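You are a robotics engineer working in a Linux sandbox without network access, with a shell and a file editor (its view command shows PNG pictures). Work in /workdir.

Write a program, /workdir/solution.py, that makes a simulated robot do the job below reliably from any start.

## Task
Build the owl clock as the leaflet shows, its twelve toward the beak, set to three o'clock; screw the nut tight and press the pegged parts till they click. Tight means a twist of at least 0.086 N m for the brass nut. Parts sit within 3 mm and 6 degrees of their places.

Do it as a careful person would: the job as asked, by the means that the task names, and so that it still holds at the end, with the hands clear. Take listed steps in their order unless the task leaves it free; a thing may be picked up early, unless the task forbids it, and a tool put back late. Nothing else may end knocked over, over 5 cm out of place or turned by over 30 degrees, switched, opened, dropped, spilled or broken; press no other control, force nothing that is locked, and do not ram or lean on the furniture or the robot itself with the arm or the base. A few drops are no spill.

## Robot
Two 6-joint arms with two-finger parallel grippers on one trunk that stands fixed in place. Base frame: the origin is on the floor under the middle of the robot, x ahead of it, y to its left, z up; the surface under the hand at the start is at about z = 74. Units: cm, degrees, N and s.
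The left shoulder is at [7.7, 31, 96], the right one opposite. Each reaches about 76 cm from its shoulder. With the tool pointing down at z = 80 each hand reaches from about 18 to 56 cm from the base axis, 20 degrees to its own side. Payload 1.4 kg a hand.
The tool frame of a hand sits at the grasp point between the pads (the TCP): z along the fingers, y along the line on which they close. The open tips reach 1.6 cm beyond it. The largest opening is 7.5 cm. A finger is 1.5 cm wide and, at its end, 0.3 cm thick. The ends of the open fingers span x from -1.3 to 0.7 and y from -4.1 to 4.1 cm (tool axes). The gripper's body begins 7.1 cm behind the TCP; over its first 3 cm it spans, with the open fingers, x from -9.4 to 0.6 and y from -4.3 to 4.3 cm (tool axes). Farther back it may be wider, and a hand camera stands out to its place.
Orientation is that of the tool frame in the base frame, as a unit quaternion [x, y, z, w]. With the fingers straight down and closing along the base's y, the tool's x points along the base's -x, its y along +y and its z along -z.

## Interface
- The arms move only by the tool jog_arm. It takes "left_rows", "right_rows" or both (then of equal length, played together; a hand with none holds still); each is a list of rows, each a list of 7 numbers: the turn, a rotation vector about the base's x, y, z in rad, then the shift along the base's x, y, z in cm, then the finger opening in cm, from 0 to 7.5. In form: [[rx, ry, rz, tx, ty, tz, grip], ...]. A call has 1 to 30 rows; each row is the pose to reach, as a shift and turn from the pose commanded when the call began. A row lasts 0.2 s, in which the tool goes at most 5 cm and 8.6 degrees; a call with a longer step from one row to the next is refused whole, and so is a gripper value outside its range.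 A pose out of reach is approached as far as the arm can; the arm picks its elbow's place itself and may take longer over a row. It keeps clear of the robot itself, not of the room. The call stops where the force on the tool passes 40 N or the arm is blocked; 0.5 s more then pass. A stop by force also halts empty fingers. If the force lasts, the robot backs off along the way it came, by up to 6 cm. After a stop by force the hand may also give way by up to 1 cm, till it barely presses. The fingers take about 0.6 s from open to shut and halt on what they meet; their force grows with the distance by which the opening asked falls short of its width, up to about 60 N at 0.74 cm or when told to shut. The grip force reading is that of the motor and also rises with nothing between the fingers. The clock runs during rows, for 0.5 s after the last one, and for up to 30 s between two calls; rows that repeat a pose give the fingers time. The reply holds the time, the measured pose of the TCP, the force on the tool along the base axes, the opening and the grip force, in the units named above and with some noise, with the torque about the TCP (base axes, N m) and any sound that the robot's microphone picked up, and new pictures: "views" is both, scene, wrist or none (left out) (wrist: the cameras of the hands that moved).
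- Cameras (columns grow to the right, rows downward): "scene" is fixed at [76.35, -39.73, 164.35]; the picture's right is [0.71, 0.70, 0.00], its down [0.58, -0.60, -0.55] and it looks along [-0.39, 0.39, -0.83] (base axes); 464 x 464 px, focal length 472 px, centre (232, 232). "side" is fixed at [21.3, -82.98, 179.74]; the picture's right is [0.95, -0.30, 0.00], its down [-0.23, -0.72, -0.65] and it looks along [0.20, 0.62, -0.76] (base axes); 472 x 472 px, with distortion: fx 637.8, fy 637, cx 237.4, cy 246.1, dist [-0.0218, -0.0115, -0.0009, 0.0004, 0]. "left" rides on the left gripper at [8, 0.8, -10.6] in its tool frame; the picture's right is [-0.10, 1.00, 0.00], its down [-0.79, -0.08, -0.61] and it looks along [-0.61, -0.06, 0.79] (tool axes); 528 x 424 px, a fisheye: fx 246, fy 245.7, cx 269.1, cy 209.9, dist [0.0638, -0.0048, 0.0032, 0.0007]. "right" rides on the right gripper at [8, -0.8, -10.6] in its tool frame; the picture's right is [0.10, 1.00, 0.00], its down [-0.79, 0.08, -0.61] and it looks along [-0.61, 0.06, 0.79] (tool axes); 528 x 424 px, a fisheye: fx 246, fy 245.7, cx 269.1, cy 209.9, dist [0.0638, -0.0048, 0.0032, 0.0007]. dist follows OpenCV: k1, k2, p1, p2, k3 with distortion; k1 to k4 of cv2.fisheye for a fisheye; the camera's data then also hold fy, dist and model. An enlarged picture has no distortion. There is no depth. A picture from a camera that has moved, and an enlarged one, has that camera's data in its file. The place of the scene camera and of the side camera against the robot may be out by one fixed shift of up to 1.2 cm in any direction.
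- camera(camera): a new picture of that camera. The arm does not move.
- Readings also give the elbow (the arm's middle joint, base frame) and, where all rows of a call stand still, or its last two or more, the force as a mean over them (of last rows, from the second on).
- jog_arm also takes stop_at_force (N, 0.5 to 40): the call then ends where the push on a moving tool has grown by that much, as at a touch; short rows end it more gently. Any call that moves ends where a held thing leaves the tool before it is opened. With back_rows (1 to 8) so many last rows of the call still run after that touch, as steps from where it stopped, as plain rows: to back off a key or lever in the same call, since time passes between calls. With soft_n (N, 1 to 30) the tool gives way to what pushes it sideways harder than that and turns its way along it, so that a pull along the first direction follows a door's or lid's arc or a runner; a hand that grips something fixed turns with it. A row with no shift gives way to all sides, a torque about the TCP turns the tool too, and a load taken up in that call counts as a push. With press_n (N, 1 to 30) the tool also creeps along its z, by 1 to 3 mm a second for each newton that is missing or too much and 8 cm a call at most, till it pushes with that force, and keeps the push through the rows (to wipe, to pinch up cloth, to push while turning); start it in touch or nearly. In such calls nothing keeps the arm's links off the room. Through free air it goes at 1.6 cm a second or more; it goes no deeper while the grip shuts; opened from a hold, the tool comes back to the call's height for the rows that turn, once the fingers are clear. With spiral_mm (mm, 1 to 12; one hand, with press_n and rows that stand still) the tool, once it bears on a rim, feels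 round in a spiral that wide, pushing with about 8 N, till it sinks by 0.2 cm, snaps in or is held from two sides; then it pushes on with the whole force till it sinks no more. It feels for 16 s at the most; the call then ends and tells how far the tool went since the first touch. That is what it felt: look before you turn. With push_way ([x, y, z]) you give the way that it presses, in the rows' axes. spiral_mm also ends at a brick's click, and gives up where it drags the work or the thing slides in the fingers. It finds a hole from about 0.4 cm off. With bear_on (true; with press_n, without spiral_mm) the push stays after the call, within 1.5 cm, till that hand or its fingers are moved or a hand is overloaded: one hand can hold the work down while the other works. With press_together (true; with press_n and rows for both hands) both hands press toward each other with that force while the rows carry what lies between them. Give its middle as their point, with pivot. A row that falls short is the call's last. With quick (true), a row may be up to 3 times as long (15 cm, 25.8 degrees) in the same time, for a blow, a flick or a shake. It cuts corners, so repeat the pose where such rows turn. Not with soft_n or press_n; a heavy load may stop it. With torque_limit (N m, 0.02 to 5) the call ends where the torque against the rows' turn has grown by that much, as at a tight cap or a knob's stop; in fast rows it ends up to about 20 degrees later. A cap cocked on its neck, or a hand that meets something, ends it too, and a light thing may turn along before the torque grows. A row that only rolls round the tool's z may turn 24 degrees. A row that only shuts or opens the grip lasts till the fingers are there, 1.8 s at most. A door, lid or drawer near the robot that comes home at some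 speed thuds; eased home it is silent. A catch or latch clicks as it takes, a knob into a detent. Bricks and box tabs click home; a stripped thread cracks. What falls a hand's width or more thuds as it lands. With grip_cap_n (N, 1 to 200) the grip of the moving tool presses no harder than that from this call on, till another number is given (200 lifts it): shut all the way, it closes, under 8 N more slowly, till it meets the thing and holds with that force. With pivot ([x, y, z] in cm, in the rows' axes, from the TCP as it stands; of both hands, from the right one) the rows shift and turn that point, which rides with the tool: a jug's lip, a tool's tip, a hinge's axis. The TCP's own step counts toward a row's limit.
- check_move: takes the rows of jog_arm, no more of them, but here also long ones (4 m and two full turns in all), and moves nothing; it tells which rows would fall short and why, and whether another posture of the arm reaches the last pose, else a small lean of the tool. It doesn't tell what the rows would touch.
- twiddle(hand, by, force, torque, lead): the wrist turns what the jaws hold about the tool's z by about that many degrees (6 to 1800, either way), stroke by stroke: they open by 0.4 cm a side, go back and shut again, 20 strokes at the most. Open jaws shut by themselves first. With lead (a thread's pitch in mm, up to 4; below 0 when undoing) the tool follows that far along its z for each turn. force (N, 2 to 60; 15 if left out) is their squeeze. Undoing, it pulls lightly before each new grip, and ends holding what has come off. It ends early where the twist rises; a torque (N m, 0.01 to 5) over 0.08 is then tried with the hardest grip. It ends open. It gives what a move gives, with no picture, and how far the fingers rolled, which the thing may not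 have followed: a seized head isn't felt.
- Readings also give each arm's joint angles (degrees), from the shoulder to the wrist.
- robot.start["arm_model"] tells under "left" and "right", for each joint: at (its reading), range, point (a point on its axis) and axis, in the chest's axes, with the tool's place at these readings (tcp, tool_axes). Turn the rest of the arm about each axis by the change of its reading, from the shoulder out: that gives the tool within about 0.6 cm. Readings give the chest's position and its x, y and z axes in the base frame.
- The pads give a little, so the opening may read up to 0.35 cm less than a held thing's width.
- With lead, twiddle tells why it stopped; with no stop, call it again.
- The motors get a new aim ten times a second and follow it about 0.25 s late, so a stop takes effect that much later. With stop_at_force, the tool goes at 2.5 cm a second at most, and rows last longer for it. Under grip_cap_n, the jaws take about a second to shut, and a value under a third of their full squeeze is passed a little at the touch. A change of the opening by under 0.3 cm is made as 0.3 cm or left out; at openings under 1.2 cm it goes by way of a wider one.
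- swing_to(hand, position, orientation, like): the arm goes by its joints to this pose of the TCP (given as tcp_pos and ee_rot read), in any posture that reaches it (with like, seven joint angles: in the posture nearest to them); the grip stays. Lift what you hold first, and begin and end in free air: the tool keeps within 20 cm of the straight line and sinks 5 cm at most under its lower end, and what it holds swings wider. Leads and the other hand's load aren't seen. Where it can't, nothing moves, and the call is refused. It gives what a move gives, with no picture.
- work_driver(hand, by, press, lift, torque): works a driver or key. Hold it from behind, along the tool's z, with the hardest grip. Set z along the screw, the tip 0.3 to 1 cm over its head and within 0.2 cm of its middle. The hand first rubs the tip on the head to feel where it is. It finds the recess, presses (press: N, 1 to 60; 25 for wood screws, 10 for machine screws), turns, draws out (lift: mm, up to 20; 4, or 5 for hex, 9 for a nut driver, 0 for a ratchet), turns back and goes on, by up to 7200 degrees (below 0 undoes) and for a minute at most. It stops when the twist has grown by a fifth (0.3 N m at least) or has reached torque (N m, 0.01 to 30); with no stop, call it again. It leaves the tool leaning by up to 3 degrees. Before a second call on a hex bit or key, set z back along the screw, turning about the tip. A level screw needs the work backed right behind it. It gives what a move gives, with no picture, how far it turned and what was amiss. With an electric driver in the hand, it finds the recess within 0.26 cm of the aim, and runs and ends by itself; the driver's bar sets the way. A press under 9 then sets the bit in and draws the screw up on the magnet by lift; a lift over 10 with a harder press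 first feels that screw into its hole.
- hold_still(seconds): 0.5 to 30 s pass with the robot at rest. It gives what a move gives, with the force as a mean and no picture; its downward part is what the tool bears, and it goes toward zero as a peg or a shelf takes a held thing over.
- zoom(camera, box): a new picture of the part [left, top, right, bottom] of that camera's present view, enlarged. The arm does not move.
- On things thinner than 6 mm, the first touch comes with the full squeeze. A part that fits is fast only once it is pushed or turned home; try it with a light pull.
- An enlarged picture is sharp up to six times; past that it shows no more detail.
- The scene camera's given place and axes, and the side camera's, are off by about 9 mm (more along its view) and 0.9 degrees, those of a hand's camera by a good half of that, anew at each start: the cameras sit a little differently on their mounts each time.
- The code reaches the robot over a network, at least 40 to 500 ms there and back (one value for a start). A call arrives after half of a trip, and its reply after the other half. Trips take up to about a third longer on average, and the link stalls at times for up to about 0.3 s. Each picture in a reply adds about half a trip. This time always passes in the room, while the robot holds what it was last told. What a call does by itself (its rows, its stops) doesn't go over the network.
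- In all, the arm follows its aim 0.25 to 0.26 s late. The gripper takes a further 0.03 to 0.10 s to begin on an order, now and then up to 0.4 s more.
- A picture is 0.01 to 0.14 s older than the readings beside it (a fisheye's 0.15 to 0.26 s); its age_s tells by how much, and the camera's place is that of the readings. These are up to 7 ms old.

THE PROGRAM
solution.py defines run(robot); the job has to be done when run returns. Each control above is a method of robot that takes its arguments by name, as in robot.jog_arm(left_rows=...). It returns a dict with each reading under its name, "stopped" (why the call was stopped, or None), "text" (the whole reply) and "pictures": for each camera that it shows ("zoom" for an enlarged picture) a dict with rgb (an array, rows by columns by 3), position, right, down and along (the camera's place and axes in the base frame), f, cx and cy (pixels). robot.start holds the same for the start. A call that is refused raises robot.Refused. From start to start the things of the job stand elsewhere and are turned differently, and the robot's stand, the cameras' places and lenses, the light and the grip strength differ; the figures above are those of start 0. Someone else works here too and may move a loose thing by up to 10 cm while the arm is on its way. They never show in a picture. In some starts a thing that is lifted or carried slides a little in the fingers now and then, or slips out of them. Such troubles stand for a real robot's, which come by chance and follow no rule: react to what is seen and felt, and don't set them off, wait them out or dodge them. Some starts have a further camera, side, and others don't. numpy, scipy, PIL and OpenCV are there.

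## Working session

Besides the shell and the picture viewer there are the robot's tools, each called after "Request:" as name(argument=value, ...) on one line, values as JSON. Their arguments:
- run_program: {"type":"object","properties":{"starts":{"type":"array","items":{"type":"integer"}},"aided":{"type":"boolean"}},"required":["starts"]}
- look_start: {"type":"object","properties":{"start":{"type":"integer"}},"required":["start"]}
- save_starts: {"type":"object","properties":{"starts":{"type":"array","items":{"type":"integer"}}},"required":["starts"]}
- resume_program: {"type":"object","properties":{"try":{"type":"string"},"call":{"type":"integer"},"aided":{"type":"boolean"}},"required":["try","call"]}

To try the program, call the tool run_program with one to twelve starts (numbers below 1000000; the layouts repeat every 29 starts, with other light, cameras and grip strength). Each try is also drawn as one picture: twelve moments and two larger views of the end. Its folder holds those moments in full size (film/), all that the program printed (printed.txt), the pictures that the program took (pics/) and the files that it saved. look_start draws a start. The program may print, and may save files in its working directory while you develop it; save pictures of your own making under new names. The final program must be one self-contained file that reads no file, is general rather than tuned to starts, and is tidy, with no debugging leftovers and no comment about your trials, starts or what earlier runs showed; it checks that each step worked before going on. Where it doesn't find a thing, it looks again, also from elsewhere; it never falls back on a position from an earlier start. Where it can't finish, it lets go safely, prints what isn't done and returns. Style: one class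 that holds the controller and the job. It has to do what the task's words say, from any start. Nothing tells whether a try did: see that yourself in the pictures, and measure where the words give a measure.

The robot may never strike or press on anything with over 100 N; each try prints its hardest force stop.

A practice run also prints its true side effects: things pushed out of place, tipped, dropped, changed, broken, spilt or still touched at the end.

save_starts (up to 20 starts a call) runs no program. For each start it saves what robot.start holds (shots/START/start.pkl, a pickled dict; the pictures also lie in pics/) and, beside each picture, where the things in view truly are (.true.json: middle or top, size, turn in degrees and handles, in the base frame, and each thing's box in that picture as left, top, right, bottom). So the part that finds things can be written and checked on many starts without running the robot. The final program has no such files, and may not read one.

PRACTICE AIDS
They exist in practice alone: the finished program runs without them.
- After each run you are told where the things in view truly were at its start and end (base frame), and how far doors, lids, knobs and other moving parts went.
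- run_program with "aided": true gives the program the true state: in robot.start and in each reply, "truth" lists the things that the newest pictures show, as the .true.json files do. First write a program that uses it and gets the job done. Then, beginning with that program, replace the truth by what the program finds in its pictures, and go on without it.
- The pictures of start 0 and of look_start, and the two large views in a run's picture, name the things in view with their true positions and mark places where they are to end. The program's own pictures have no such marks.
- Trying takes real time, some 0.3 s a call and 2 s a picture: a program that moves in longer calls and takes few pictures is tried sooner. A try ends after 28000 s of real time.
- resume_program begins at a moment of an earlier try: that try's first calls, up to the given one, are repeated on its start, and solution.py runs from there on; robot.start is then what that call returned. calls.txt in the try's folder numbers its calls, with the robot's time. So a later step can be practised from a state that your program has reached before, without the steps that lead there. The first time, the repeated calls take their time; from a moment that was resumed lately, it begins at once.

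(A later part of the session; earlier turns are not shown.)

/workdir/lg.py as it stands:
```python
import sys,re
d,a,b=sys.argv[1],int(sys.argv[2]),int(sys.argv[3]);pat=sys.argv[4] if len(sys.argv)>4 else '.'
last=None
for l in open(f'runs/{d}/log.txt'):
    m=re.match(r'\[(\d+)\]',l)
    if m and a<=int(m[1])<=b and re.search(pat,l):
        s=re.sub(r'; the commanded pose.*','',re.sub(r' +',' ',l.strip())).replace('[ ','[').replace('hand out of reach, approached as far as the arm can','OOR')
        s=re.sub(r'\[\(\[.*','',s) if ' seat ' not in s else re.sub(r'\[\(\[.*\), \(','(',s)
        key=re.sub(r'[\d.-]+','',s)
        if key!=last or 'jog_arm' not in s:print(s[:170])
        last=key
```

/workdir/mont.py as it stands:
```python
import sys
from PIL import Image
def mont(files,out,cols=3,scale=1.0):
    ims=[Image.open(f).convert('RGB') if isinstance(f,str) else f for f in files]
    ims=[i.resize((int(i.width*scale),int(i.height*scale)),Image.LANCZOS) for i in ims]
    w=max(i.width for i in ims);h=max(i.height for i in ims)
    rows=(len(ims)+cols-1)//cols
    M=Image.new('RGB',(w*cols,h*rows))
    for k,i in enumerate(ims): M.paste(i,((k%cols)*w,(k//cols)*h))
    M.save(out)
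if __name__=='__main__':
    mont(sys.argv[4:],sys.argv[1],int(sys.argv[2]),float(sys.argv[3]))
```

```bash
cd /workdir && cat src/f_finding.py src/h_job.py
```

```text
    # -------------------------------------------------------------- finding the things

    def viewpoint(self, arm, target, back, height, turn=0., lean=8 * DEG):
        """The pose at a height that stands back from a target, or as near to that as the arm gets."""
        away = target[:2] - arm.shoulder[:2]
        heading = np.arctan2(away[1], away[0]) + turn
        for distance in np.arange(max(np.linalg.norm(away) - back, 25), 24, -1.):
            T = upright(*(arm.shoulder[:2] + distance * unit(away)), height, heading, lean)
            if self.room(arm, T) > .3:
                break
        return T

    def overviews(self, arm):
        """Poses from which the arm's half of the table shows: its middle, near, far and far middle part."""
        side = np.sign(arm.shoulder[1])
        return [upright(x, 10 + side * y, z, -side * yaw * DEG, lean * DEG)
                for x, y, z, yaw, lean in ((33, 10, 99, 20, 22), (27, 32, 99, 0, 20), (47, 32, 97, 0, 28), (46, 12, 96, 20, 26))]

    def look_at(self, arm, thing, span=0.):
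        """Measures a thing in an enlarged picture. A wide search also checks the movement's tab."""
        picture = self.snap(arm, self.bounds(thing, 1 + span))
        fit = self.measure(arm, picture, thing, span)
        if fit and thing.kind == 'movement' and span > 1.5:
            self.mind_tab(arm, picture, thing)
        return fit

    def look_at_board(self, arm):
        """Measures the board from where the hand is, also where it has been moved."""
        picture = self.snap(arm)
        fit = self.board and self.measure(arm, picture, self.board)
        if fit and fit.score > .62:
            return fit
        found = find_board(top_view(picture, self.camera(arm), self.hand_screens(arm)))
        if found is None:
            return fit
        if self.board is None:
            self.board = self.add_thing('board', found)
            self.loosen(self.board, 4)
        log('  board sought', fit and fit.score, six(inverse(self.place(self.board)) @ found))
        return self.measure(arm, picture, self.board, 1.4, found) or fit

    def seek_board(self, arm):
        """Looks for the board from higher and higher up."""
        views = [self.viewpoint(arm, self.place(self.board)[:3, 3], 6, 91, 0, 16 * DEG)] if self.board else []
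        for view in views + self.overviews(arm):
            self.travel(arm, view, hold=1)
            if self.look_at_board(arm):
                return
        raise RuntimeError('the owl board is not to be seen')

    def calibrate_arm(self, arm):
        """Learns the arm's errors by looking at the board in postures like those of the work."""
        for back, z, turn, lean in ((4, 90, 0, 12), (2, 85, -50, 0), (2, 85, 50, 0), (4, 86, 0, 28),
                                    (4, 84, 95, 0), (4, 84, -95, 0), (8, 81, 10, 8)):
            middle = apply(self.place(self.board), [0, 4, 0])
            self.travel(arm, self.viewpoint(arm, middle, back, z, turn * DEG, lean * DEG), hold=1)
            if not self.look_at_board(arm):
                self.seek_board(arm)

    def missing(self, kind):
        return sum(job.kind == kind for job in self.steps) > len(self.named(kind))

    def forget(self, part):
        self.things = [thing for thing in self.things if thing is not part]
        for job in self.steps:
            if job.part is part:
                job.part = None

    def scan(self, arm, near=None):
        """Looks over the table from where the hand is and takes in the parts that are missing.

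        Round the place near, a part may also lie on or against other things.
        """
        picture = self.snap(arm)
        self.measure(arm, picture, self.board, 1.)
        back, eye = inverse(self.camera(arm)), self.camera(arm)[:3, 3]
        known = [(thing.model[4 * (thing is self.board):], back @ self.place(thing), 0) for thing in self.lying()]
        blobs = find_blobs(top_view(picture, self.camera(arm), self.hand_screens(arm) + known))
        for blob in sorted(blobs, key=lambda blob: (not blob.free, np.linalg.norm(blob.middle - eye))):
            stray = near is not None and np.linalg.norm((blob.middle - near)[:2]) < 16
            if not stray:
                blob.kinds = [kind for kind in blob.kinds if blob.free and .55 < blob.area / LOOKS[kind][1] < 1.7]
            if np.linalg.norm(blob.middle - eye) < 56 and any(map(self.missing, blob.kinds)):
                self.identify(arm, blob, stray)

    def identify(self, arm, blob, stray):
        """Takes an enlarged picture of a blob and adds the part whose model fits it best."""
        def spot_at(z):
            return blob.middle + (camera[:3, 3] - blob.middle) * (z - TABLE) / (camera[2, 3] - blob.middle[2])

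        picture = self.snap(arm, blob.middle + stack(circle(np.sqrt(blob.area) * .7 + 2 + 2 * stray), 0))
        camera, screens = self.camera(arm), self.hand_screens(arm)
        local = apply(inverse(self.place(self.board)), spot_at(TABLE + 1.2))
        on = self.board if any((plate.planes @ [*local[:2], .6, 1]).max() < 0 for plate in self.board.model[:4]) else None
        rests = [(TABLE + 1.2 * bool(on), True)]
        if stray:
            rests += [(rests[0][0] + rise, False) for rise in (.5, 1.6)]
        fits = []
        for kind, (z, level) in itertools.product(blob.kinds, rests):
            model = MODELS[kind]
            guess = inverse(camera) @ flat(*(spot_at(z)[:2] - middle_of(model)), z)
            turns = [0.] if kind in ROUND else np.arange(0, 360, 8) * DEG
            start = search_plane(picture, model, guess, 1.4 + stray, turns, screens)
            spread = np.r_[.5, .5, (.2, .01, .01) if level else (.5, .15, .15), 1e-3 if kind in ROUND else .15]
            fit = fit_edges(picture, model, start, np.diag(spread ** 2), screens, None, (10, 6, 4, 3) if level else (16, 10, 6, 4, 3))
            fits.append((fit.score + .12 * level, fit.score, kind, z, level, camera @ fit.pose))
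        _, score, kind, z, level, found = max(fits, key=lambda fit: fit[0])
        log('blob', blob.middle[:2], round(blob.area, 1), stray, kind, round(float(score), 2), level, six(found))
        if (score > .6 and self.missing(kind)
                and all(np.linalg.norm((self.place(other) - found)[:2, 3]) > 2.3 for other in self.named(kind))):
            part = self.add_thing(kind, flat(*found[:2, 3], z if level else found[2, 3], yaw_of(found)), on)
            if not level:
                self.tilt(part, found)
            if not self.measure(arm, picture, part, .4):
                self.forget(part)
            elif kind == 'movement':
                self.mind_tab(arm, picture, part)

    def survey(self):
        """Calibrates each arm and camera, and finds the board and the parts."""
        for arm in self.arms[::-1]:
            views = self.overviews(arm)
            self.travel(arm, views[0], 90, hold=1)
            self.calibrate_camera(arm)
            if not self.look_at_board(arm):
                self.seek_board(arm)
            self.calibrate_arm(arm)
            for view in views[1:3]:
                self.travel(arm, view, hold=1)
                self.scan(arm)
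        for kind in LOOKS:
            self.seek(kind)

    def seek(self, kind, near=None):
        """Looks for the missing parts of a kind: round the place near if given, then everywhere."""
        views = []
        if near is not None:
            views = [(self.working, self.viewpoint(self.working, near, back, z, turn * DEG, lean * DEG))
                     for back, z, turn, lean in ((6, 92, 0, 12), (14, 94, 25, 24), (0, 90, -30, 16))]
        for arm in sorted(self.arms, key=lambda arm: arm is not self.working):
            views += [(arm, view) for view in self.overviews(arm)[::-1]]
        for arm, view in views + [(arm, flat(2, 5, -4) @ view @ spin(2, 15 * DEG)) for arm, view in views[:-9:-1]]:
            if not self.missing(kind):
                return
            arm.grip = 7.5
            self.travel(arm, view, hold=1)
            self.scan(arm, near)
        if self.missing(kind):
            raise RuntimeError(f'no {kind} is to be seen')

    # -------------------------------------------------------------- the job

    def bring(self, job):
        """Makes the next move with a part for a step. Returns whether it has come onto its peg."""
        self.seek(job.kind, self.lost_at)
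        plan = min((self.plan(job, part) for part in self.named(job.kind) if not part.done), key=lambda plan: plan.cost)
        log('plan', job.kind, plan.arm.hand, plan.grasp.lean / DEG, plan.cost, six(self.place(plan.part))[[0, 1, 5]],
            plan.spot is not None and six(plan.spot)[[0, 1, 5]])
        if not np.isfinite(plan.cost):
            self.drag(plan.part)
            return False
        job.tried.append((plan.arm, plan.grasp))
        self.pick(plan.arm, plan.part, plan.grasp)
        if plan.spot is not None:
            self.lay_down(plan.arm, plan.spot)
            return False
        self.clicked = False
        self.thread_on(plan.arm, job, plan.turn)
        job.part = plan.part
        self.slide_down(plan.arm, job)
        if job.clicks and not self.clicked:
            self.set_grip(plan.arm, 0, grip_cap_n=FIRM_GRIP)
            self.press_home(plan.arm, (5, 9, 13, 17, 21, 25)[:4 if job.kind in POINTERS else 6])
        if not self.clicked and self.measure_held(plan.arm, self.snap(plan.arm, self.bounds(plan.part, 1))) and self.depth(plan.arm, job) < ON_PEG:
            job.part = None
            raise InterruptedError(f'the {job.kind} has not gone onto its peg')
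        if job.kind != 'nut':
            self.let_go(plan.arm, self.board)
            self.rise(plan.arm, 3)
        return True

    def find_on_seat(self, job):
        """Checks a step's part from where the hand is, and if need be from other sides."""
        arm = self.working
        for turn in (None, -40, 40):
            if turn:
                arm.grip = 7.5
                self.travel(arm, self.viewpoint(arm, self.goal_of(job)[:3, 3], 3, 85, turn * DEG), hold=1)
            seat = self.check_seat(arm, job)
            if seat:
                return seat
        self.lose(job.part, 'is not on its peg')

    def true_up(self, job, turn):
        """Takes the loose face again and turns it back by the angle that it is off."""
        costs = [self.placing_costs(arm, job, job.part)[0] for arm in self.arms]
        index, best = np.unravel_index(np.argmin(costs), np.shape(costs))
        arm = self.arms[index]
        self.take(arm, job.part, GRASPS[job.kind][best])
        self.turn_held(arm, -turn, 0, speed=.5)
        self.let_go(arm, self.board)
        self.rise(arm, 3)

    def make_fast(self, job):
        """Sees to it that a part on its peg has clicked home, sits low and points the right way."""
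        if job.kind == 'face':
            self.named('movement')[0].model = SHAFT_ABOVE_FACE
        if job.kind == 'nut':
            return self.screw_nut(job)
        if job.kind in POINTERS and not self.clicked:
            self.press_from_above(job)
        for _ in range(4):
            seat = self.find_on_seat(job)
            if job.clicks and not self.clicked or seat.height > .25 and job.kind in TOPS:
                self.press_from_above(job)
            elif job.kind == 'face' and abs(seat.turn) > 2 * DEG:
                self.true_up(job, seat.turn)
            elif seat.height < .25:
                return
        raise RuntimeError(f'the {job.kind} does not go home')

    def install(self, job):
        """Does one step of the leaflet, and goes on after setbacks."""
        for _ in range(14):
            try:
                self.empty_hand(job)
                if job.part or self.bring(job):
                    self.make_fast(job)
                    job.part.done, job.part.z = True, job.place[2, 3]
                    return
            except InterruptedError as setback:
                print(f'Trying again: {setback}.')
        raise RuntimeError(f'the {job.kind} cannot be put in its place')

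    def withdraw(self):
        """Lets go of what is held, and takes the hand away from the work."""
        arm = self.working
        try:
            self.empty_hand(next((job for job in self.steps if job.part is arm.holds), self.steps[-1]))
        except InterruptedError:
            arm.holds = None
        self.park(arm)

    def build(self):
        try:
            self.survey()
            self.shift_board()
            for job in self.steps:
                self.install(job)
            print('The owl clock is built.')
        except (RuntimeError, self.robot.Refused) as reason:
            left = [job.kind for job in self.steps if not (job.part and job.part.done)]
            print(f'Giving up: {reason}. Not done: {", ".join(left)}.')
        self.withdraw()


def run(robot):
    OwlClockBuilder(robot).build()
```

```bash
cd /workdir && ls runs/028_start11 runs/028_start11/film; python3 lg.py 028_start11 300 720 | cut -c1-260 | head -150
```

```text
runs/028_start11:
calls.txt
film
film.png
fits
log.txt
notes.txt
pics
printed.txt
solution.py
step0.pkl
step1.pkl
step2.pkl
step3.pkl
step4.pkl
step5.pkl
step6.pkl
survey.pkl

runs/028_start11/film:
00_0s.png
01_44s.png
02_99s.png
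03_152s.png
04_212s.png
05_310s.png
06_479s.png
07_667s.png
08_823s.png
09_961s.png
10_1187s.png
11_1316s.png
[301] lifted [-0.12 -0. 0.08 -0.15 -0.09 -0.33] [-0.11 0. 0.12 -0.04 -0.99 -0.33] 0.65
[309] dip eye 0 1 [0.05 -0.01] 0.73 0.73
[310] slid [-0.03 -0.07 0.01]
[315] seat eye 1.0 [0.02 -0.01 0.09 -0.04 -0.2 -0. ] -0.08 [([3.6, 11.45, 1.2, -169.0], 0)]
[315] DONE 5 eye 
[315] CHECKPOINT step5
[315] plan eye right 45.0 8.83 [69.37 -39.37 0. ] [38. -10. 0.]
[324] gripped at [0.05 0.03 0.03 -0.02 0.17 0. ] gap 5.09 5.2
[327] PRINT Trying again: the eye has slid in the fingers.
[334] plan eye right 0.0 6.94 [54.14 -33.87 0.06] [38. -10. 0.]
[340] gripped at [-0.03 -0.07 -0.03 0.42 -0.02 0.03] gap 4.9 5.2
[343] lifted [-0.01 -0.08 0.12 -0.07 0.12 0.01] [-0.02 -0.07 0.11 -0.15 0.48 0.01] 0.77
[350] plan eye left 16.0 3.46 [38.01 -9.86 0.11] False
[359] gripped at [0.01 -0.02 0.1 0.07 -0.06 0.18] gap 5.09 5.2
[362] lifted [-0.04 0. 0.07 0.04 0.07 0.09] [-0.03 -0. 0.06 0.03 -0.14 0.09] 0.8
[380] dip eye 0 11 [-0.26 0.06] 0.41 0.41
[381] slid [0.38 -0.2 -1.24]
[382] slid [0.41 -0.13 -1.2 ]
[383] slid [0.37 -0.23 -1.19]
[384] slid [0.44 -0.12 -0.84]
[385] slid [0.33 -0.19 -0.84]
[386] slid [0.3 -0.08 -0.82]
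[390] surprise board 55.47 [-0.13 -0.33 0.14 -0.17 0.05 0.07]
[391] seat eye 0.2 [-0.01 -0.01 -0.4 0. -0.28 -0. ] 0.81 ([-3.7, 11.15, 0.8, -132.0], 33)]
[394] seat eye 0.39 [-0.05 -0.04 -0.99 0.21 -0.72 -0. ] 0.81 ([-3.7, 11.15, 0.8, -132.0], 33)]
[397] seat eye 0.31 [-0.02 0.03 -0.93 -0.13 -0.47 0. ] 0.81 ([-3.7, 11.15, 0.8, -132.0], 33)]
[397] PRINT Trying again: the eye is not on its peg.
[400] blob [57.39 7.85] 31.1 True eye 1.0 False [55.79 8.69 76.48 -10.34 -29.98 0. ]
[400] plan eye left 16.0 3.4 [55.81 8.69 2.95] False
[407] gripped at [0.12 0.15 -0.08 -0.33 0.97 0.05] gap 5.09 5.2
[410] lifted [0. 0. 0. 0.11 -0.7 -0.12] [-0. 0.01 -0. 0.2 -0.31 -0.12] 0.62
[419] dip eye 0 2 [0.02 -0.03] 1.07 1.07
[420] slid [0.01 0.01 -0.11]
[425] seat eye 1.0 [0.04 0.02 -0.02 -0. -0.02 0. ] 0.04 ([-3.6, 11.45, 1.2, -161.0], 0)]
[425] DONE 6 eye 
[425] CHECKPOINT step6
[425] plan pupil right 24.0 7.01 [36.9 -21.23 0. ] False
[426] jog_arm None | left OOR: row 4 (row 4: the arm can't take that pose from this posture; short by 1.0 cm and 0.0 degrees)
[433] gripped at [-0.09 0. 0.18 -0.15 -0.03 0.05] gap 2.27 2.39
[436] lifted [-0.24 -0. 0.11 -0.22 0.13 -0.15] [-0.24 0. 0.1 -0.18 0.94 -0.15] 0.86
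[437] jog_arm None | right OOR: row 18 (row 18: the arm would meet the other arm; short by 0.3 cm and 2.0 degrees)
[441] surprise board 41.97 [-0.23 -0.09 0.05 0.11 0.12 0.23]
[443] jog_arm None | right OOR: row 1 (row 1: the arm would meet the other arm; short by 2.9 cm and 4.0 degrees)
[455] dip pupil 0 11 [-1.08 -2.18] -2.75 -2.75
[456] jog_arm None | right OOR: row 1 (row 1: the arm would meet the other arm; short by 1.9 cm and 3.0 degrees)
[471] dip pupil 1 11 [-0.54 -2.11] -2.67 -2.52
[472] jog_arm None | right OOR: row 1 (row 1: the arm would meet the other arm; short by 2.1 cm and 3.0 degrees)
[487] dip pupil 2 11 [-0.26 -1.95] -2.57 -2.57
[488] jog_arm None | right OOR: row 1 (row 1: the arm would meet the other arm; short by 2.0 cm and 3.0 degrees)
[503] dip pupil 3 11 [-0.07 -1.92] -2.65 -2.65
[504] jog_arm None | right OOR: row 1 (row 1: the arm would meet the other arm; short by 4.0 cm and 7.0 degrees)
[519] dip pupil 4 11 [0.15 -1.89] -2.7 -2.7
[520] jog_arm None | right OOR: row 1 (row 1: the arm would meet the other arm; short by 3.7 cm and 7.0 degrees)
[535] dip pupil 5 11 [0.3 -1.85] -2.74 -2.75
[536] jog_arm None | right OOR: row 1 (row 1: the arm would meet the other arm; short by 2.6 cm and 5.0 degrees)
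[551] dip pupil 6 11 [0.39 -1.85] -2.77 -2.77
[552] jog_arm None | right OOR: row 1 (row 1: the arm would meet the other arm; short by 2.4 cm and 3.0 degrees)
[567] dip pupil 7 11 [0.47 -1.82] -2.71 -2.7
[568] jog_arm None | right OOR: row 1 (row 1: the arm would meet the other arm; short by 3.1 cm and 1.0 degrees)
[583] dip pupil 8 11 [0.5 -1.77] -2.66 -2.66
[584] jog_arm None | right OOR: row 1 (row 1: the arm would meet the other arm; short by 4.4 cm and 0.0 degrees)
[599] dip pupil 9 11 [0.52 -1.76] -2.6 -2.59
[600] jog_arm None | right OOR: row 1 (row 1: the arm would meet the other arm; short by 2.7 cm and 1.0 degrees)
[615] dip pupil 10 11 [0.52 -1.73] -2.56 -2.55
[616] jog_arm None | right OOR: row 1 (row 1: the arm would meet the other arm; short by 3.3 cm and 1.0 degrees)
[631] dip pupil 11 11 [0.52 -1.73] -2.51 -2.51
[631] PRINT Trying again: the pupil does not find its peg.
[633] jog_arm None | right OOR: row 1 (row 1: the arm would meet the other arm; short by 2.5 cm and 4.0 degrees)
[639] PRINT Trying again: the pupil is not where it was laid down.
[641] jog_arm None | right OOR: row 2 (row 2: the arm would meet the other arm; short by 1.0 cm and 1.0 degrees)
[643] blob [49.81 -4.83] 2.4 True hour 0.19 True [52.51 -3.47 74.03 -0.21 0.08 125.61]
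[645] jog_arm None | right OOR: row 1 (row 1: the arm would meet the other arm; short by 2.1 cm and 2.0 degrees)
[646] surprise board 31.71 [0.17 0.06 -0.09 -0.05 -0.1 -0.21]
[647] blob [49.44 -5.15] 2.6 True hour 0.17 True [52.63 -3.55 73.98 -0.14 0.09 124.02]
[648] jog_arm None | right OOR: row 1 (row 1: the arm would meet the other arm; short by 4.3 cm and 4.0 degrees)
[650] blob [49.42 -5.16] 2.6 True hour 0.18 True [52.63 -3.54 73.96 -0.14 0.11 123.92]
[651] jog_arm None | right OOR: row 3 (row 3: the arm would meet the other arm; short by 0.8 cm and 1.0 degrees)
[655] surprise board 43.81 [0.09 0.17 -0.08 0.02 -0.04 -0.1 ]
[657] jog_arm None | right OOR: row 1 (row 1: the arm would meet the other arm; short by 3.3 cm and 4.0 degrees)
[666] blob [56.19 -4.48] 2.3 True pupil 0.83 False [55.4 -2.23 75.14 17.31 -12.11 0. ]
[666] plan pupil right 32.0 7.88 [65.63 -17.02 -0. ] False
[669] jog_arm stopped in row 16 (right hand): the force on the tool passed its limit at 40 N (the readings are from after the stop)
[671] jog_arm stopped in row 10 (right hand): the arm was blocked (hand on something outside)
[681] gripped at [14.69 22.65 -8.93 -14.24 40.71 -2.48] gap 0.0 2.39
[682] PRINT Trying again: the fingers have missed the pupil.
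[682] plan pupil right 32.0 8.13 [65.66 -17.04 0. ] False
[684] jog_arm stopped in row 19 (right hand): the force on the tool passed its limit at 110 N (the readings are from after the stop)
[686] jog_arm stopped in row 12 (right hand): the arm was blocked (hand on something outside)
[697] gripped at [3.64 13.48 -1.67 -5.54 2.49 -11.71] gap 0.0 2.39
[698] PRINT Trying again: the fingers have missed the pupil.
[698] plan pupil right 32.0 8.62 [65.77 -17.11 0. ] False
[700] jog_arm stopped in row 15 (right hand): the force on the tool passed its limit at 131 N (the readings are from after the stop)
[702] jog_arm stopped in row 12 (right hand): the arm was blocked (hand on something outside)
[710] gripped at [0.83 11.44 0.28 -5.63 8.72 -8.51] gap 0.0 2.39
[711] PRINT Trying again: the fingers have missed the pupil.
[711] plan pupil right 32.0 9.52 [65.75 -16.94 -0. ] False
[713] jog_arm stopped in row 19 (right hand): the force on the tool passed its limit at 44 N (the readings are from after the stop)
[717] surprise pupil 165.1 [-0.09 -0.06 -0.56 0.24 0.75 0.08]
```

```bash
cd /workdir && cat src/c_pictures.py
```

```text
# ------------------------------------------------------------------ pictures

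TINTS = dict(
    blue=lambda r, g, b: (b - r) / (r + b + 300) * 4,
    warm=lambda r, g, b: (r - b) / (r + b + 20) * 2,
    brass=lambda r, g, b: (g - b) / (g + b + 20) * 2,
    red=lambda r, g, b: (r - g) / (r + g + 20) * 2,
    navy=lambda r, g, b: -np.log(r + g + 40) * 1.5,
    dark=lambda r, g, b: -np.log(np.maximum(np.maximum(r, g), b) + 20),
    light=lambda r, g, b: np.log(np.maximum(np.maximum(r, g), b) + 20),
    any=lambda r, g, b: np.log(r + g + b + 60),
    white=lambda r, g, b: np.log(np.minimum(np.minimum(r, g), b) + 20) * 2)


def tone(tint, colours):
    """A measure that is higher on a solid of this tint than beside it; 'any' may also be lower."""
    return TINTS[tint](*np.moveaxis(colours, -1, 0))


def contrast(tint, within, beside):
    return np.abs(within - beside) if tint == 'any' else within - beside


def fisheye_radius(picture, angle):
    return angle * np.polyval([*picture['dist'][::-1], 1], angle ** 2)


def project(picture, points):
    """The pixels at which points, given in the camera's frame, show."""
    focal = [picture['f'], picture.get('fy', picture['f'])]
    if picture.get('model') == 'fisheye':
        aside = np.linalg.norm(points[..., :2], axis=-1, keepdims=True) + 1e-9
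        plane = points[..., :2] / aside * fisheye_radius(picture, np.arctan2(aside, points[..., 2:]))
    else:
        plane = points[..., :2] / np.maximum(points[..., 2:], 1e-3)
    return plane * focal + [picture['cx'], picture['cy']]


def rays(picture, pixels):
    """The directions in which pixels look, in the camera's frame."""
    plane = (pixels - np.array([picture['cx'], picture['cy']])) / [picture['f'], picture.get('fy', picture['f'])]
    aside = np.linalg.norm(plane, axis=-1, keepdims=True) + 1e-9
    if picture.get('model') == 'fisheye':
        angles = np.linspace(0, 1.7, 400)
        angle = np.interp(aside, fisheye_radius(picture, angles), angles)
    else:
        angle = np.arctan(aside)
    return np.concatenate([plane / aside * np.sin(angle), np.cos(angle)], -1)


def sample(image, pixels):
    pixels = (pixels - .5).astype('f4')
    return cv2.remap(image, pixels[..., 0], pixels[..., 1], cv2.INTER_LINEAR, borderMode=cv2.BORDER_REPLICATE)


def inside(picture, points, border=4):
    pixels = project(picture, points)
    size = np.array(picture['rgb'].shape[1::-1])
    ahead = points[..., 2] > .3 * np.linalg.norm(points, axis=-1)
    return ahead & (pixels > border).all(-1) & (pixels < size - border).all(-1)


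def hidden_by(body, eye, points, margin, also_behind=False):
    """Which lines of sight from the eye to the points pass through a solid grown by the margin."""
    length = np.linalg.norm(points - eye, axis=1)
    way = (points - eye) / length[:, None]
    near = np.linalg.norm(np.cross(way, body.middle - eye), axis=1) < body.radius + 2 * max(margin, 0)
    hidden = np.zeros(len(points), bool)
    if near.any():
        rate = way[near] @ body.planes[:, :3].T
        depth = (margin - body.planes[:, 3] - body.planes[:, :3] @ eye) / np.where(np.abs(rate) < 1e-9, 1e-9, rate)
        enter, leave = np.where(rate < 0, depth, 0).max(1), np.where(rate >= 0, depth, 1e9).min(1)
        hidden[near] = (enter < leave) & (also_behind | (enter < length[near] - 2.5 * max(margin, 0) - .02))
    return hidden


def subset(record, keep):
    return Record(**{name: values[keep] for name, values in vars(record).items()})


def visible_edges(picture, model, T, screens=()):
    """The edge points of a model at T that show past the screens (model, pose, margin).

    All poses are given in the camera's frame.
    """
    eye = inverse(T)[:3, 3]
    parts = []
    for index, body in enumerate(model):
        if body.tint is None:
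            continue
        lower, upper = (((eye - body.points) * normal).sum(1) > 0 for normal in (body.lower, body.upper))
        top = (body.upper[:, 2] > .999) & upper
        recess = body.lines in ('hole', 'waist')
        if body.lines == 'waist':
            shows = top & lower | (body.lower[:, 2] < -.999) & ~lower & ~upper
        else:
            shows = lower != upper if body.lines == 'outline' else top
        keep = np.flatnonzero(shows)
        for other in model:
            if other is not body and other.opaque and len(keep):
                merges = other.tint == body.tint and not recess
                margin = -.02 if recess or other.tint is None else .08
                keep = keep[~hidden_by(other, eye, body.points[keep], margin, merges)]
        outward = (body.lower + body.upper)[keep]
        outward[top[keep] | recess, 2] = 0
        parts.append((body.points[keep], body.along[keep], unit(outward) * (-1 if recess else 1),
                      np.full(len(keep), index)))
    edges = Record(**dict(zip(('points', 'along', 'outward', 'body'), map(np.concatenate, zip(*parts)))))
    keep = inside(picture, apply(T, edges.points))
    for screen, place, margin in screens:
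        back = inverse(place)
        points = apply(back @ T, edges.points)
        for body in screen:
            if body.opaque:
                keep &= ~hidden_by(body, back[:3, 3], points, margin)
    return subset(edges, keep)


def edge_normals(picture, edges, T):
    """The pixels of edge points, and the directions along and out of the edge in the picture."""
    pixels = project(picture, apply(T, edges.points))
    along = unit(project(picture, apply(T, edges.points + .01 * edges.along)) - pixels)
    outward = project(picture, apply(T, edges.points + .01 * edges.outward)) - pixels
    normal = along[:, ::-1] * [1, -1]
    return pixels, along, normal * np.where((outward * normal).sum(1) < 0, -1, 1)[:, None]


def find_edges(picture, model, edges, T, reach):
    """Seeks each edge point across its edge, up to reach pixels: its pixel, normal and clearness."""
    pixels, along, normal = edge_normals(picture, edges, T)
    pad = 8
    offsets = np.arange(-2 * reach - pad, 2 * reach + pad + 1) / 2
    lines = pixels[:, None] + offsets[None, :, None] * normal[:, None]
    colours = sum(sample(picture['smooth'], lines + k * along[:, None]) for k in (-1, 0, 1)) / 3
    drop = np.zeros((len(pixels), len(offsets) - 2 * pad))
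    for index in np.unique(edges.body):
        own, tint = edges.body == index, model[index].tint
        tones = tone(tint, colours[own])
        drop[own] = contrast(tint, tones[:, pad - 3:-pad - 3], tones[:, pad + 3:-pad + 3])
    best = (drop * np.exp(-.5 * (offsets[pad:-pad] / (.9 * reach)) ** 2)).argmax(1)
    row = np.arange(len(pixels))
    clearness = np.clip(drop[row, best] / .12 - 1, 0, 1)
    change = unit(colours[row, best + pad + 4] - colours[row, best + pad - 4])
    slope = np.maximum((np.gradient(colours, axis=1) * change[:, None]).sum(2), 0) ** 2
    shift = offsets[best + pad]
    for _ in range(3):
        weight = slope * np.exp(-.5 * ((offsets - shift[:, None]) / 1.3) ** 2)
        shift = (weight * offsets).sum(1) / (weight.sum(1) + 1e-9)
    return pixels + shift[:, None] * normal, normal, clearness


def fit_edges(picture, model, guess, spread, screens=(), start=None, reaches=(10, 6, 4, 3)):
    """Fits a model's pose to a picture; spread is the covariance of the step from the guess.

    Returns the pose, the step, what the picture alone tells of it (information and evidence),
    and the share of the edge points that lie on an edge.
    """
    prior = np.linalg.inv(spread)
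    step = np.zeros(6) if start is None else step_between(guess, start)
    for reach in reaches:
        T = nudge(guess, step)
        edges = visible_edges(picture, model, T, screens)
        if len(edges.body) < 8:
            return Record(pose=T, step=step, score=0., count=0, edges=edges, good=np.zeros(len(edges.body), bool))
        found, normal, clearness = find_edges(picture, model, edges, T, reach)
        misses = [((project(picture, apply(nudge(guess, step + change), edges.points)) - found) * normal).sum(1)
                  for change in np.vstack([np.zeros(6), 1e-4 * np.eye(6)])]
        miss, slope = misses[0], (np.array(misses[1:]) - misses[0]).T / 1e-4
        noise = np.hypot(.4, .012 * picture['f'] / np.linalg.norm(apply(T, edges.points), axis=1))
        change = np.zeros(6)
        for blur in np.geomspace(.7 * reach, max(.3, reach / 7), 6):
            scale = np.maximum(blur, 1.3 * noise)
            weight = clearness / (1 + ((miss + slope @ change) / scale) ** 2) ** 2
            weight = weight * min(1., 40 / max(weight.sum(), 1e-9)) / (noise * scale / 1.3)
            information = slope.T @ (slope * weight[:, None])
            change = -np.linalg.solve(information + prior, slope.T @ (weight * miss) + prior @ step)
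        step = step + change
    good = (np.abs(miss + slope @ change) < 2.4 * noise) & (clearness > .5)
    return Record(pose=nudge(guess, step), step=step, information=information, evidence=(information + prior) @ step,
                  score=good.mean(), count=good.sum(), edges=edges, good=good)


def search_plane(picture, model, guess, span, turns=(0.,), screens=()):
    """The pose, shifted by up to span in the guess's own plane and turned, whose edges stand out most."""
    size = picture['f'] / np.linalg.norm(guess[:3, 3])
    pitch = max(span / 14, 1 / size)
    gap = max(1.3, pitch * size)
    blurred = cv2.GaussianBlur(picture['smooth'], (0, 0), gap / 2)
    tones = {tint: tone(tint, blurred) for tint in {body.tint for body in model} - {None}}
    line = np.arange(-span, span + pitch / 2, pitch)
    shifts = np.array([(x, y, 0) for x in line for y in line])
    middle = flat(*middle_of(model))
    best = -1., guess
    for turn in turns:
        T = guess @ middle @ flat(yaw=turn) @ inverse(middle)
        edges = visible_edges(picture, model, T, screens)
        edges = subset(edges, slice(None, None, 1 + len(edges.body) // 120))
        if len(edges.body) < 8:
            continue
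        normal = gap * edge_normals(picture, edges, T)[2]
        pixels = project(picture, apply(T, edges.points) + (shifts @ guess[:3, :3].T)[:, None])
        merit = np.zeros(len(shifts))
        for index in np.unique(edges.body):
            own, tint = edges.body == index, model[index].tint
            drop = contrast(tint, *(sample(tones[tint], pixels[:, own] + side * normal[own]) for side in (-1, 1)))
            merit += np.clip(drop / .3, -.7, 1).sum(1) / len(own)
        if merit.max() > best[0]:
            best = merit.max(), pose(guess[:3, :3] @ shifts[merit.argmax()]) @ T
    return best[1]


def tab_marks(picture, T, screens):
    """For each quarter turn of the movement at T, how sharp the picture is where its tab would be.

    The shiny tab may take on the table's colour. Only on the far side can it also lack a bright edge.
    """
    body, tab, *shaft = MODELS['movement']
    light = tone('any', picture['smooth'])
    size = picture['f'] / np.linalg.norm(T[:3, 3])
    sharp = np.abs(cv2.GaussianBlur(light, (0, 0), .025 * size) - cv2.GaussianBlur(light, (0, 0), .06 * size))
    sharp = cv2.dilate(sharp, np.ones((int(.25 * size) + 1,) * 2))
    marks = np.zeros(4)
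    for quarter in range(4):
        turned = T @ flat(yaw=quarter * np.pi / 2)
        points = apply(turned, visible_edges(picture, [tab], turned).points)
        for model, place, margin in [([body, *shaft], T, 0), *screens]:
            back = inverse(place)
            for other in model:
                points = points[~hidden_by(other, back[:3, 3], apply(back, points), .3 + margin, True)]
        if len(points) > 3:
            marks[quarter] = np.percentile(sample(sharp, project(picture, points)[None]), 80)
        eye = inverse(turned)[:3, 3]
        if eye[1] < -abs(eye[0]) or len(points) <= 3:
            marks[quarter] = max(marks[quarter], .02)
    return marks


# ------------------------------------------------------------------ the table seen from above

MAP_CELL, MAP_CORNER, MAP_SHAPE = .2, np.array([0, -75]), (475, 825)
MAP_POINTS = np.dstack([*(np.indices(MAP_SHAPE) * MAP_CELL + MAP_CORNER[:, None, None]), np.full(MAP_SHAPE, TABLE + .5)])
# Each part's colour, and the area in square cm that it takes up in a slanting view.
LOOKS = dict(wing=('navy', 27), foot=('warm', 12), beak=('warm', 8.5), eye=('white', 20), pupil=('dark', 6.2),
             movement=('dark', 33), face=('warm', 135), nut=('warm', 5.4), hour=('dark', 5.2), minute=('warm', 6.4),
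             cap=('warm', 2.2))


def map_cells(points):
    cells = np.round((points[..., :2] - MAP_CORNER) / MAP_CELL).astype(int)
    return np.clip(cells, 0, np.array(MAP_SHAPE) - 1)


def grown(mask, width):
    size = 2 * int(round(width / MAP_CELL)) + 1
    return cv2.dilate(mask, cv2.getStructuringElement(cv2.MORPH_ELLIPSE, (size, size)))


def covered(picture, screens):
    """The pixels that the screens take up."""
    mask = np.zeros(picture['rgb'].shape[:2], 'u1')
    for model, place, _ in screens:
        for body in model:
            points = apply(place, np.vstack([body.points, body.corners]))
            points = points[points[:, 2] > .5]
            if len(points) > 2:
                cv2.fillConvexPoly(mask, cv2.convexHull(project(picture, points).astype('i4')), 255)
    return cv2.dilate(mask, np.ones((7, 7)))


def top_view(picture, camera, screens):
    """Maps of where the picture shows bare table and each colour of the things, past the screens."""
    points = apply(inverse(camera), MAP_POINTS)
    pixels = project(picture, points)
    shown = inside(picture, points) & (sample(covered(picture, screens), pixels) == 0)
    shown &= np.linalg.norm(points, axis=2) < 64
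    colours = sample(picture['smooth'], pixels) + 5
    grey = shown & (np.ptp(colours, axis=2) < .3 * colours.max(2)) & (np.abs(MAP_POINTS[..., 0] - 48) < 20)
    table = usual = np.median(colours[grey], axis=0) if grey.any() else np.full(3, 150.)
    for limit in (.25, .15, .1):
        ratio = colours / table
        bare = (shown & (np.abs(ratio.mean(2) - 1) < limit) & (np.ptp(ratio, axis=2) < .1)).astype('f4')[::5, ::5, None]
        total = cv2.GaussianBlur(np.dstack([colours[::5, ::5] * bare, bare]), (0, 0), 4) + 1e-3 * np.r_[usual, 1]
        table = cv2.resize(total[..., :3] / total[..., 3:], MAP_SHAPE[::-1])
    r, g, b = np.moveaxis(colours / table - 1, -1, 0)
    masks = dict(shown=shown, bare=(np.abs(g) < .2) & (np.abs(r - b) < .13), blue=(b - r > .35) & (g > -.33),
                 navy=(b - r > .14) & (g < -.33), dark=(g < -.36) & (np.abs(r - b) < .14),
                 white=np.minimum(r, b) > .21, warm=r - b > .2)
    return {name: (mask & shown).astype('u1') for name, mask in masks.items()}


def find_board(view):
    """The level pose at which the board, less dial and eyes, covers most blue and least bare table, or None."""
    gain = ((view['blue'] | view['navy']).astype('f4') - view['bare'])[::2, ::2]
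    shapes = [(plate.corners, 1.) for plate in MODELS['board'][:4]]
    shapes += [(stack(oval(*disc), 0), 0.) for disc in ((0, 0, 6.5), (3.6, 11.5, 2.8), (-3.6, 11.5, 2.8))]
    best = 70 / (2 * MAP_CELL) ** 2, None
    for yaw in np.arange(0, 360, 4) * DEG:
        outline = np.zeros((105, 105), 'f4')
        for corners, weight in shapes:
            cells = apply(flat(yaw=yaw), corners)[:, 1::-1] / (2 * MAP_CELL) + 52.5
            cv2.fillConvexPoly(outline, cv2.convexHull(cells.astype('i4')), weight)
        _, merit, _, (column, row) = cv2.minMaxLoc(cv2.filter2D(gain, -1, outline, borderType=cv2.BORDER_CONSTANT))
        if merit > best[0]:
            best = merit, flat(*MAP_POINTS[2 * row, 2 * column, :2], TABLE, yaw)
    return best[1]


def find_blobs(view):
    """Patches of one colour: the middle of each, the kinds that it may be, and whether it lies free."""
    ground = view['bare'] | view['blue']
    blobs = []
    for colour in ('navy', 'dark', 'white', 'warm'):
        closed = cv2.morphologyEx(view[colour], cv2.MORPH_CLOSE, np.ones((3, 3)))
        for contour in cv2.findContours(closed, cv2.RETR_LIST, cv2.CHAIN_APPROX_NONE)[0]:
            area = (len(contour) / 2 - cv2.contourArea(contour, True)) * MAP_CELL ** 2
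            kinds = [kind for kind, (own, usual) in LOOKS.items() if own == colour and .3 < area / usual < 2.2]
            if not kinds:
                continue
            low, high = np.maximum(contour.min(0)[0] - 8, 0), contour.max(0)[0] + 9
            window = slice(low[1], high[1]), slice(low[0], high[0])
            patch = cv2.drawContours(np.zeros_like(ground[window]), [contour - low], 0, 1, cv2.FILLED)
            ring = grown(patch, 1.4) > grown(patch, .7)
            shown = view['shown'][window][ring]
            free = shown.mean() > .6 and ground[window][ring].sum() > .7 * shown.sum()
            blobs.append(Record(middle=MAP_POINTS[window][patch > 0].mean(0), kinds=kinds, area=area, free=free))
    return blobs
```

```bash
cd /workdir && python3 lg.py 028_start11 716 1000 | cut -c1-260 | head -40; python3 mont.py tmp/m.png 2 1 runs/028_start11/film/09_961s.png runs/028_start11/film/10_1187s.png runs/028_start11/film/11_1316s.png shots/11/pics/000_scene.png; sed -n 660,720p runs/028_start11/calls.txt | cut -c1-100
```

```text
[717] surprise pupil 165.1 [-0.09 -0.06 -0.56 0.24 0.75 0.08]
[724] gripped at [2.7 10.62 -1.33 -5.22 7.14 -9.24] gap 0.0 2.39
[725] PRINT Trying again: the fingers have missed the pupil.
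[725] plan pupil right 32.0 9.98 [65.94 -17.12 -0. ] False
[730] surprise pupil 49.0 [0.03 0.07 -0.39 -0.17 0.26 -0.02]
[737] gripped at [4.78 9.31 -2.68 -4.93 6.36 -9.67] gap 0.0 2.39
[738] PRINT Trying again: the fingers have missed the pupil.
[738] plan pupil right 32.0 10.05 [66.05 -17.58 -0. ] False
[743] PRINT Trying again: the pupil has gone from under the hand.
[746] blob [65.2 -16.85] 4.7 True pupil 0.98 True [65.65 -17.11 73.97 -0.33 -0.02 -0. ]
[746] plan pupil right 32.0 9.91 [65.63 -17.11 -0. ] False
[750] surprise pupil 30.41 [0.11 0.16 -0.3 0.11 0.37 -0.01]
[757] gripped at [-1.45 6.95 1.12 -4.31 0.09 -5.7 ] gap 0.0 2.39
[758] PRINT Trying again: the fingers have missed the pupil.
[758] plan pupil right 39.0 10.12 [65.89 -16.91 -0. ] [44. -10. 0.]
[762] surprise pupil 190.66 [0.25 0.65 -0.31 -0.04 0.25 0.02]
[769] gripped at [1.17 5.45 -0.87 -3.14 -0.15 -4.1 ] gap 0.0 2.39
[770] PRINT Trying again: the fingers have missed the pupil.
[770] plan pupil right 39.0 10.12 [66.4 -16.64 -0. ] [44. -10. 0.]
[774] surprise pupil 48.22 [0.09 -0.34 -0.2 -0.03 -0.03 0.07]
[781] gripped at [-0.21 3.09 0.19 -1.85 -0.38 -2.45] gap 0.0 2.39
[782] jog_arm None | right OOR: row 1 (row 1: the arm can't take that pose from this posture; short by 0.0 cm and 5.0 degrees)
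[782] PRINT Trying again: the fingers have missed the pupil.
[782] plan pupil right 39.0 10.13 [66.66 -17.28 -0. ] [44. -10. 0.]
[785] PRINT Trying again: the pupil is not where it was.
[788] blob [67.71 -20.5 ] 6.6 True pupil 1.0 True [68. -20.44 73.81 -0.06 0.07 -0. ]
[788] plan pupil right 45.0 10.58 [67.89 -20.44 -0. ] [44. -10. 0.]
[792] surprise pupil 151.02 [-0.23 -0.61 0.04 0.64 -0.32 -0.09]
[799] gripped at [0.2 0.72 -0.11 -0.14 0.18 -0.9 ] gap 0.0 2.39
[800] PRINT Trying again: the fingers have missed the pupil.
[800] plan pupil right 39.0 10.42 [67.7 -20.79 -0. ] [44. -10. 30.]
[802] surprise pupil 43.06 [1.96 -1.16 -0. -0.16 -0.25 0.01]
[802] PRINT Trying again: the pupil lies a little elsewhere.
[802] PRINT Giving up: the pupil cannot be put in its place. Not done: pupil, pupil, movement, face, nut, hour, minute, cap.
[804] PRINT END {'wing': [[1.2, 0.0], [1.2, 0.0]], 'foot': [[1.2, 0.0], [1.2, -1.0]], 'beak': [[1.2, -1.0]], 'eye': [[1.2, -169.0], [1.2, -161.0]], 'pupil': [[0.9, -67.0]
660 976.5 s jog_arm
661 976.7 s camera
662 978.4 s jog_arm
663 979.3 s swing_to
664 983.4 s jog_arm
665 983.5 s camera
666 984.4 s zoom
667 990.1 s jog_arm
668 991.0 s swing_to
669 994.7 s jog_arm
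670 994.8 s zoom
671 997.4 s jog_arm
672 997.6 s zoom
673 1000.2 s jog_arm
674 1002.6 s jog_arm
675 1005.1 s jog_arm
676 1007.6 s jog_arm
677 1010.2 s jog_arm
678 1012.8 s jog_arm
679 1015.0 s jog_arm
680 1017.0 s jog_arm
681 1019.4 s jog_arm
682 1020.6 s jog_arm
683 1021.8 s swing_to
684 1026.6 s jog_arm
685 1026.8 s zoom
686 1030.0 s jog_arm
687 1030.1 s zoom
688 1032.9 s jog_arm
689 1035.8 s jog_arm
690 1038.4 s jog_arm
691 1041.2 s jog_arm
692 1044.1 s jog_arm
693 1047.1 s jog_arm
694 1049.2 s jog_arm
695 1051.4 s jog_arm
696 1053.6 s jog_arm
697 1055.9 s jog_arm
698 1056.9 s jog_arm
699 1058.4 s swing_to
700 1061.9 s jog_arm
701 1062.1 s zoom
702 1065.4 s jog_arm
703 1065.5 s zoom
704 1068.8 s jog_arm
705 1071.8 s jog_arm
706 1074.9 s jog_arm
707 1078.0 s jog_arm
708 1081.1 s jog_arm
709 1084.1 s jog_arm
710 1086.8 s jog_arm
711 1088.0 s jog_arm
712 1089.9 s swing_to
713 1094.6 s jog_arm
714 1094.7 s zoom
715 1097.8 s jog_arm
716 1097.9 s zoom
717 1098.2 s zoom
718 1101.4 s jog_arm
719 1104.4 s jog_arm
720 1107.5 s jog_arm
```

View /workdir/tmp/m.png

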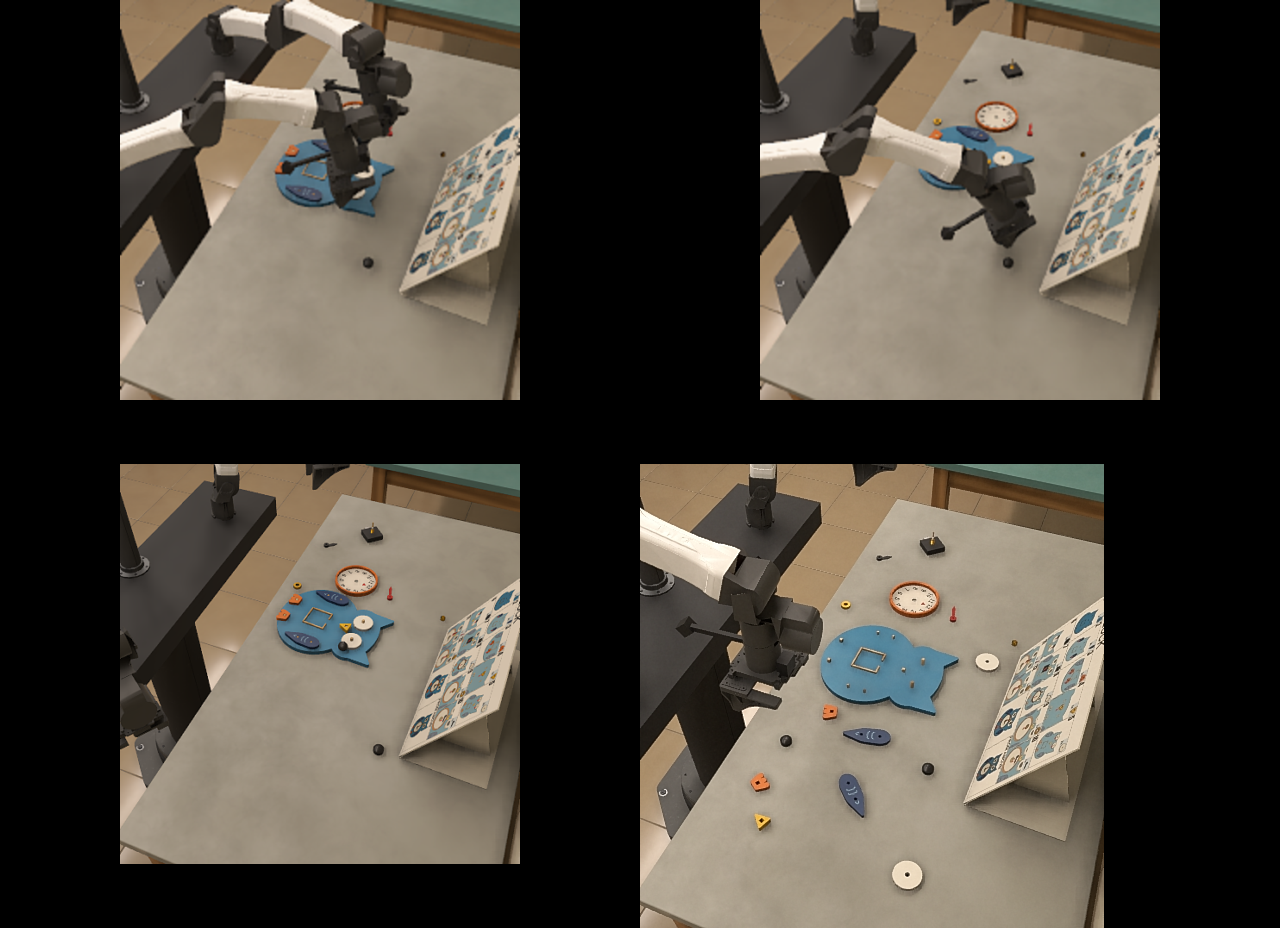

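```bash
cd /workdir && grep approach runs/028_start11/notes.txt | awk 'NR%9==0' | sed -n 8,40p | cut -c1-150; echo; grep -n "" runs/028_start11/notes.txt | awk -F'[][]' '$2>=362 && $2<=381' | cut -c1-170
```

```text
[453] approach [-2.14  4.7  -4.27  0.11 -0.16  0.1 ] [ 0.11 -2.4 ]
[466] approach [-2.07  3.72 -2.56  0.16 -0.08  0.02] [ 0.53 -2.12]
[479] approach [-1.94  3.51 -2.78  0.99 -0.17  0.02] [ 0.67 -1.85]
[492] approach [-1.94  2.94 -1.6   0.54 -0.17  0.03] [ 0.8  -1.77]
[501] approach [-1.92  2.87 -1.39  0.54 -0.17 -0.07] [ 0.84 -1.73]
[514] approach [-1.89  2.46 -0.6   0.47 -0.11 -0.07] [ 1.   -1.62]
[527] approach [-1.89  2.05  0.21  0.25 -0.15 -0.08] [ 1.11 -1.54]
[540] approach [-1.85  2.1   0.11  0.51 -0.12 -0.08] [ 1.16 -1.48]
[549] approach [-1.86  2.01  0.3   0.49 -0.12 -0.08] [ 1.2  -1.47]
[562] approach [-1.84  1.77  0.65  0.38 -0.15 -0.1 ] [ 1.23 -1.42]
[575] approach [-1.82  1.92  0.25  0.79 -0.18 -0.08] [ 1.25 -1.36]
[588] approach [-1.79  1.97  0.01  1.02 -0.18 -0.18] [ 1.26 -1.34]
[597] approach [-1.79  1.97 -0.06  1.09 -0.18 -0.18] [ 1.26 -1.33]
[610] approach [-1.76  1.83  0.16  0.92 -0.19 -0.18] [ 1.25 -1.31]
[623] approach [-1.78  1.83  0.09  0.96 -0.22 -0.18] [ 1.24 -1.31]
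[673] approach [ 22.27  -3.11   7.84 -44.23 -11.01  11.5 ] [-24.3   15.93]
[690] approach [ 14.71  -3.1    8.14 -12.06   3.41   0.81] [-6.54 12.79]
[708] approach [ 11.33  -2.76   3.9  -10.86   2.15   0.23] [-5.99  9.76]
[729] approach [ 12.04  -0.64   0.8  -12.13  -3.01   1.08] [-7.99 11.2 ]
[751] approach [ 6.45 -0.34 -0.93 -3.81  1.56  0.28] [-3.2  5.7]
[765] approach [ 5.62 -1.04 -0.67  0.6   0.   -0.32] [-1.62  5.74]
[779] approach [ 3.91 -1.08 -0.39  0.    0.21  0.14] [-1.11  3.97]

68:[365] look [0.63, None] [ 0.01  0.    0.05 -0.01 -0.92 -0.  ]
69:[366] approach [ 0.15 -0.37  0.86 -0.12 -0.09 -0.07] [0.22 0.08]
70:[368] look [0.65, None] [ 0.03  0.    0.08 -0.06 -2.77 -0.  ]
71:[369] approach [ 0.18  1.48 -3.9   1.79 -0.21 -0.03] [-0.26  0.35]
72:[370] approach [ 0.18 -0.21 -0.59  0.5  -0.21  0.1 ] [-0.05  0.28]
73:[371] approach [ 0.14  2.15 -5.39  2.65  0.1   0.1 ] [-0.3   0.25]
74:[372] approach [-0.07  1.88 -4.17  1.94 -0.    0.  ] [-0.37  0.09]
75:[373] approach [-0.05  1.21 -3.39  1.18  0.19  0.1 ] [-0.5   0.12]
76:[374] approach [-0.04  1.51 -4.39  1.87  0.29 -0.09] [-0.47  0.07]
77:[375] approach [-0.12 -0.31 -0.7   0.17 -0.11 -0.09] [-0.32  0.04]
78:[376] approach [-0.05 -0.69 -0.19  0.17 -0.01 -0.09] [-0.2   0.03]
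79:[377] approach [-0.14  0.85 -1.85  0.81 -0.01 -0.19] [-0.34 -0.01]
80:[378] approach [-0.18  0.03 -0.3   0.33  0.   -0.09] [-0.21 -0.1 ]
81:[379] approach [ 0.05 -0.2  -0.5   0.17  0.09  0.01] [-0.23  0.13]
```

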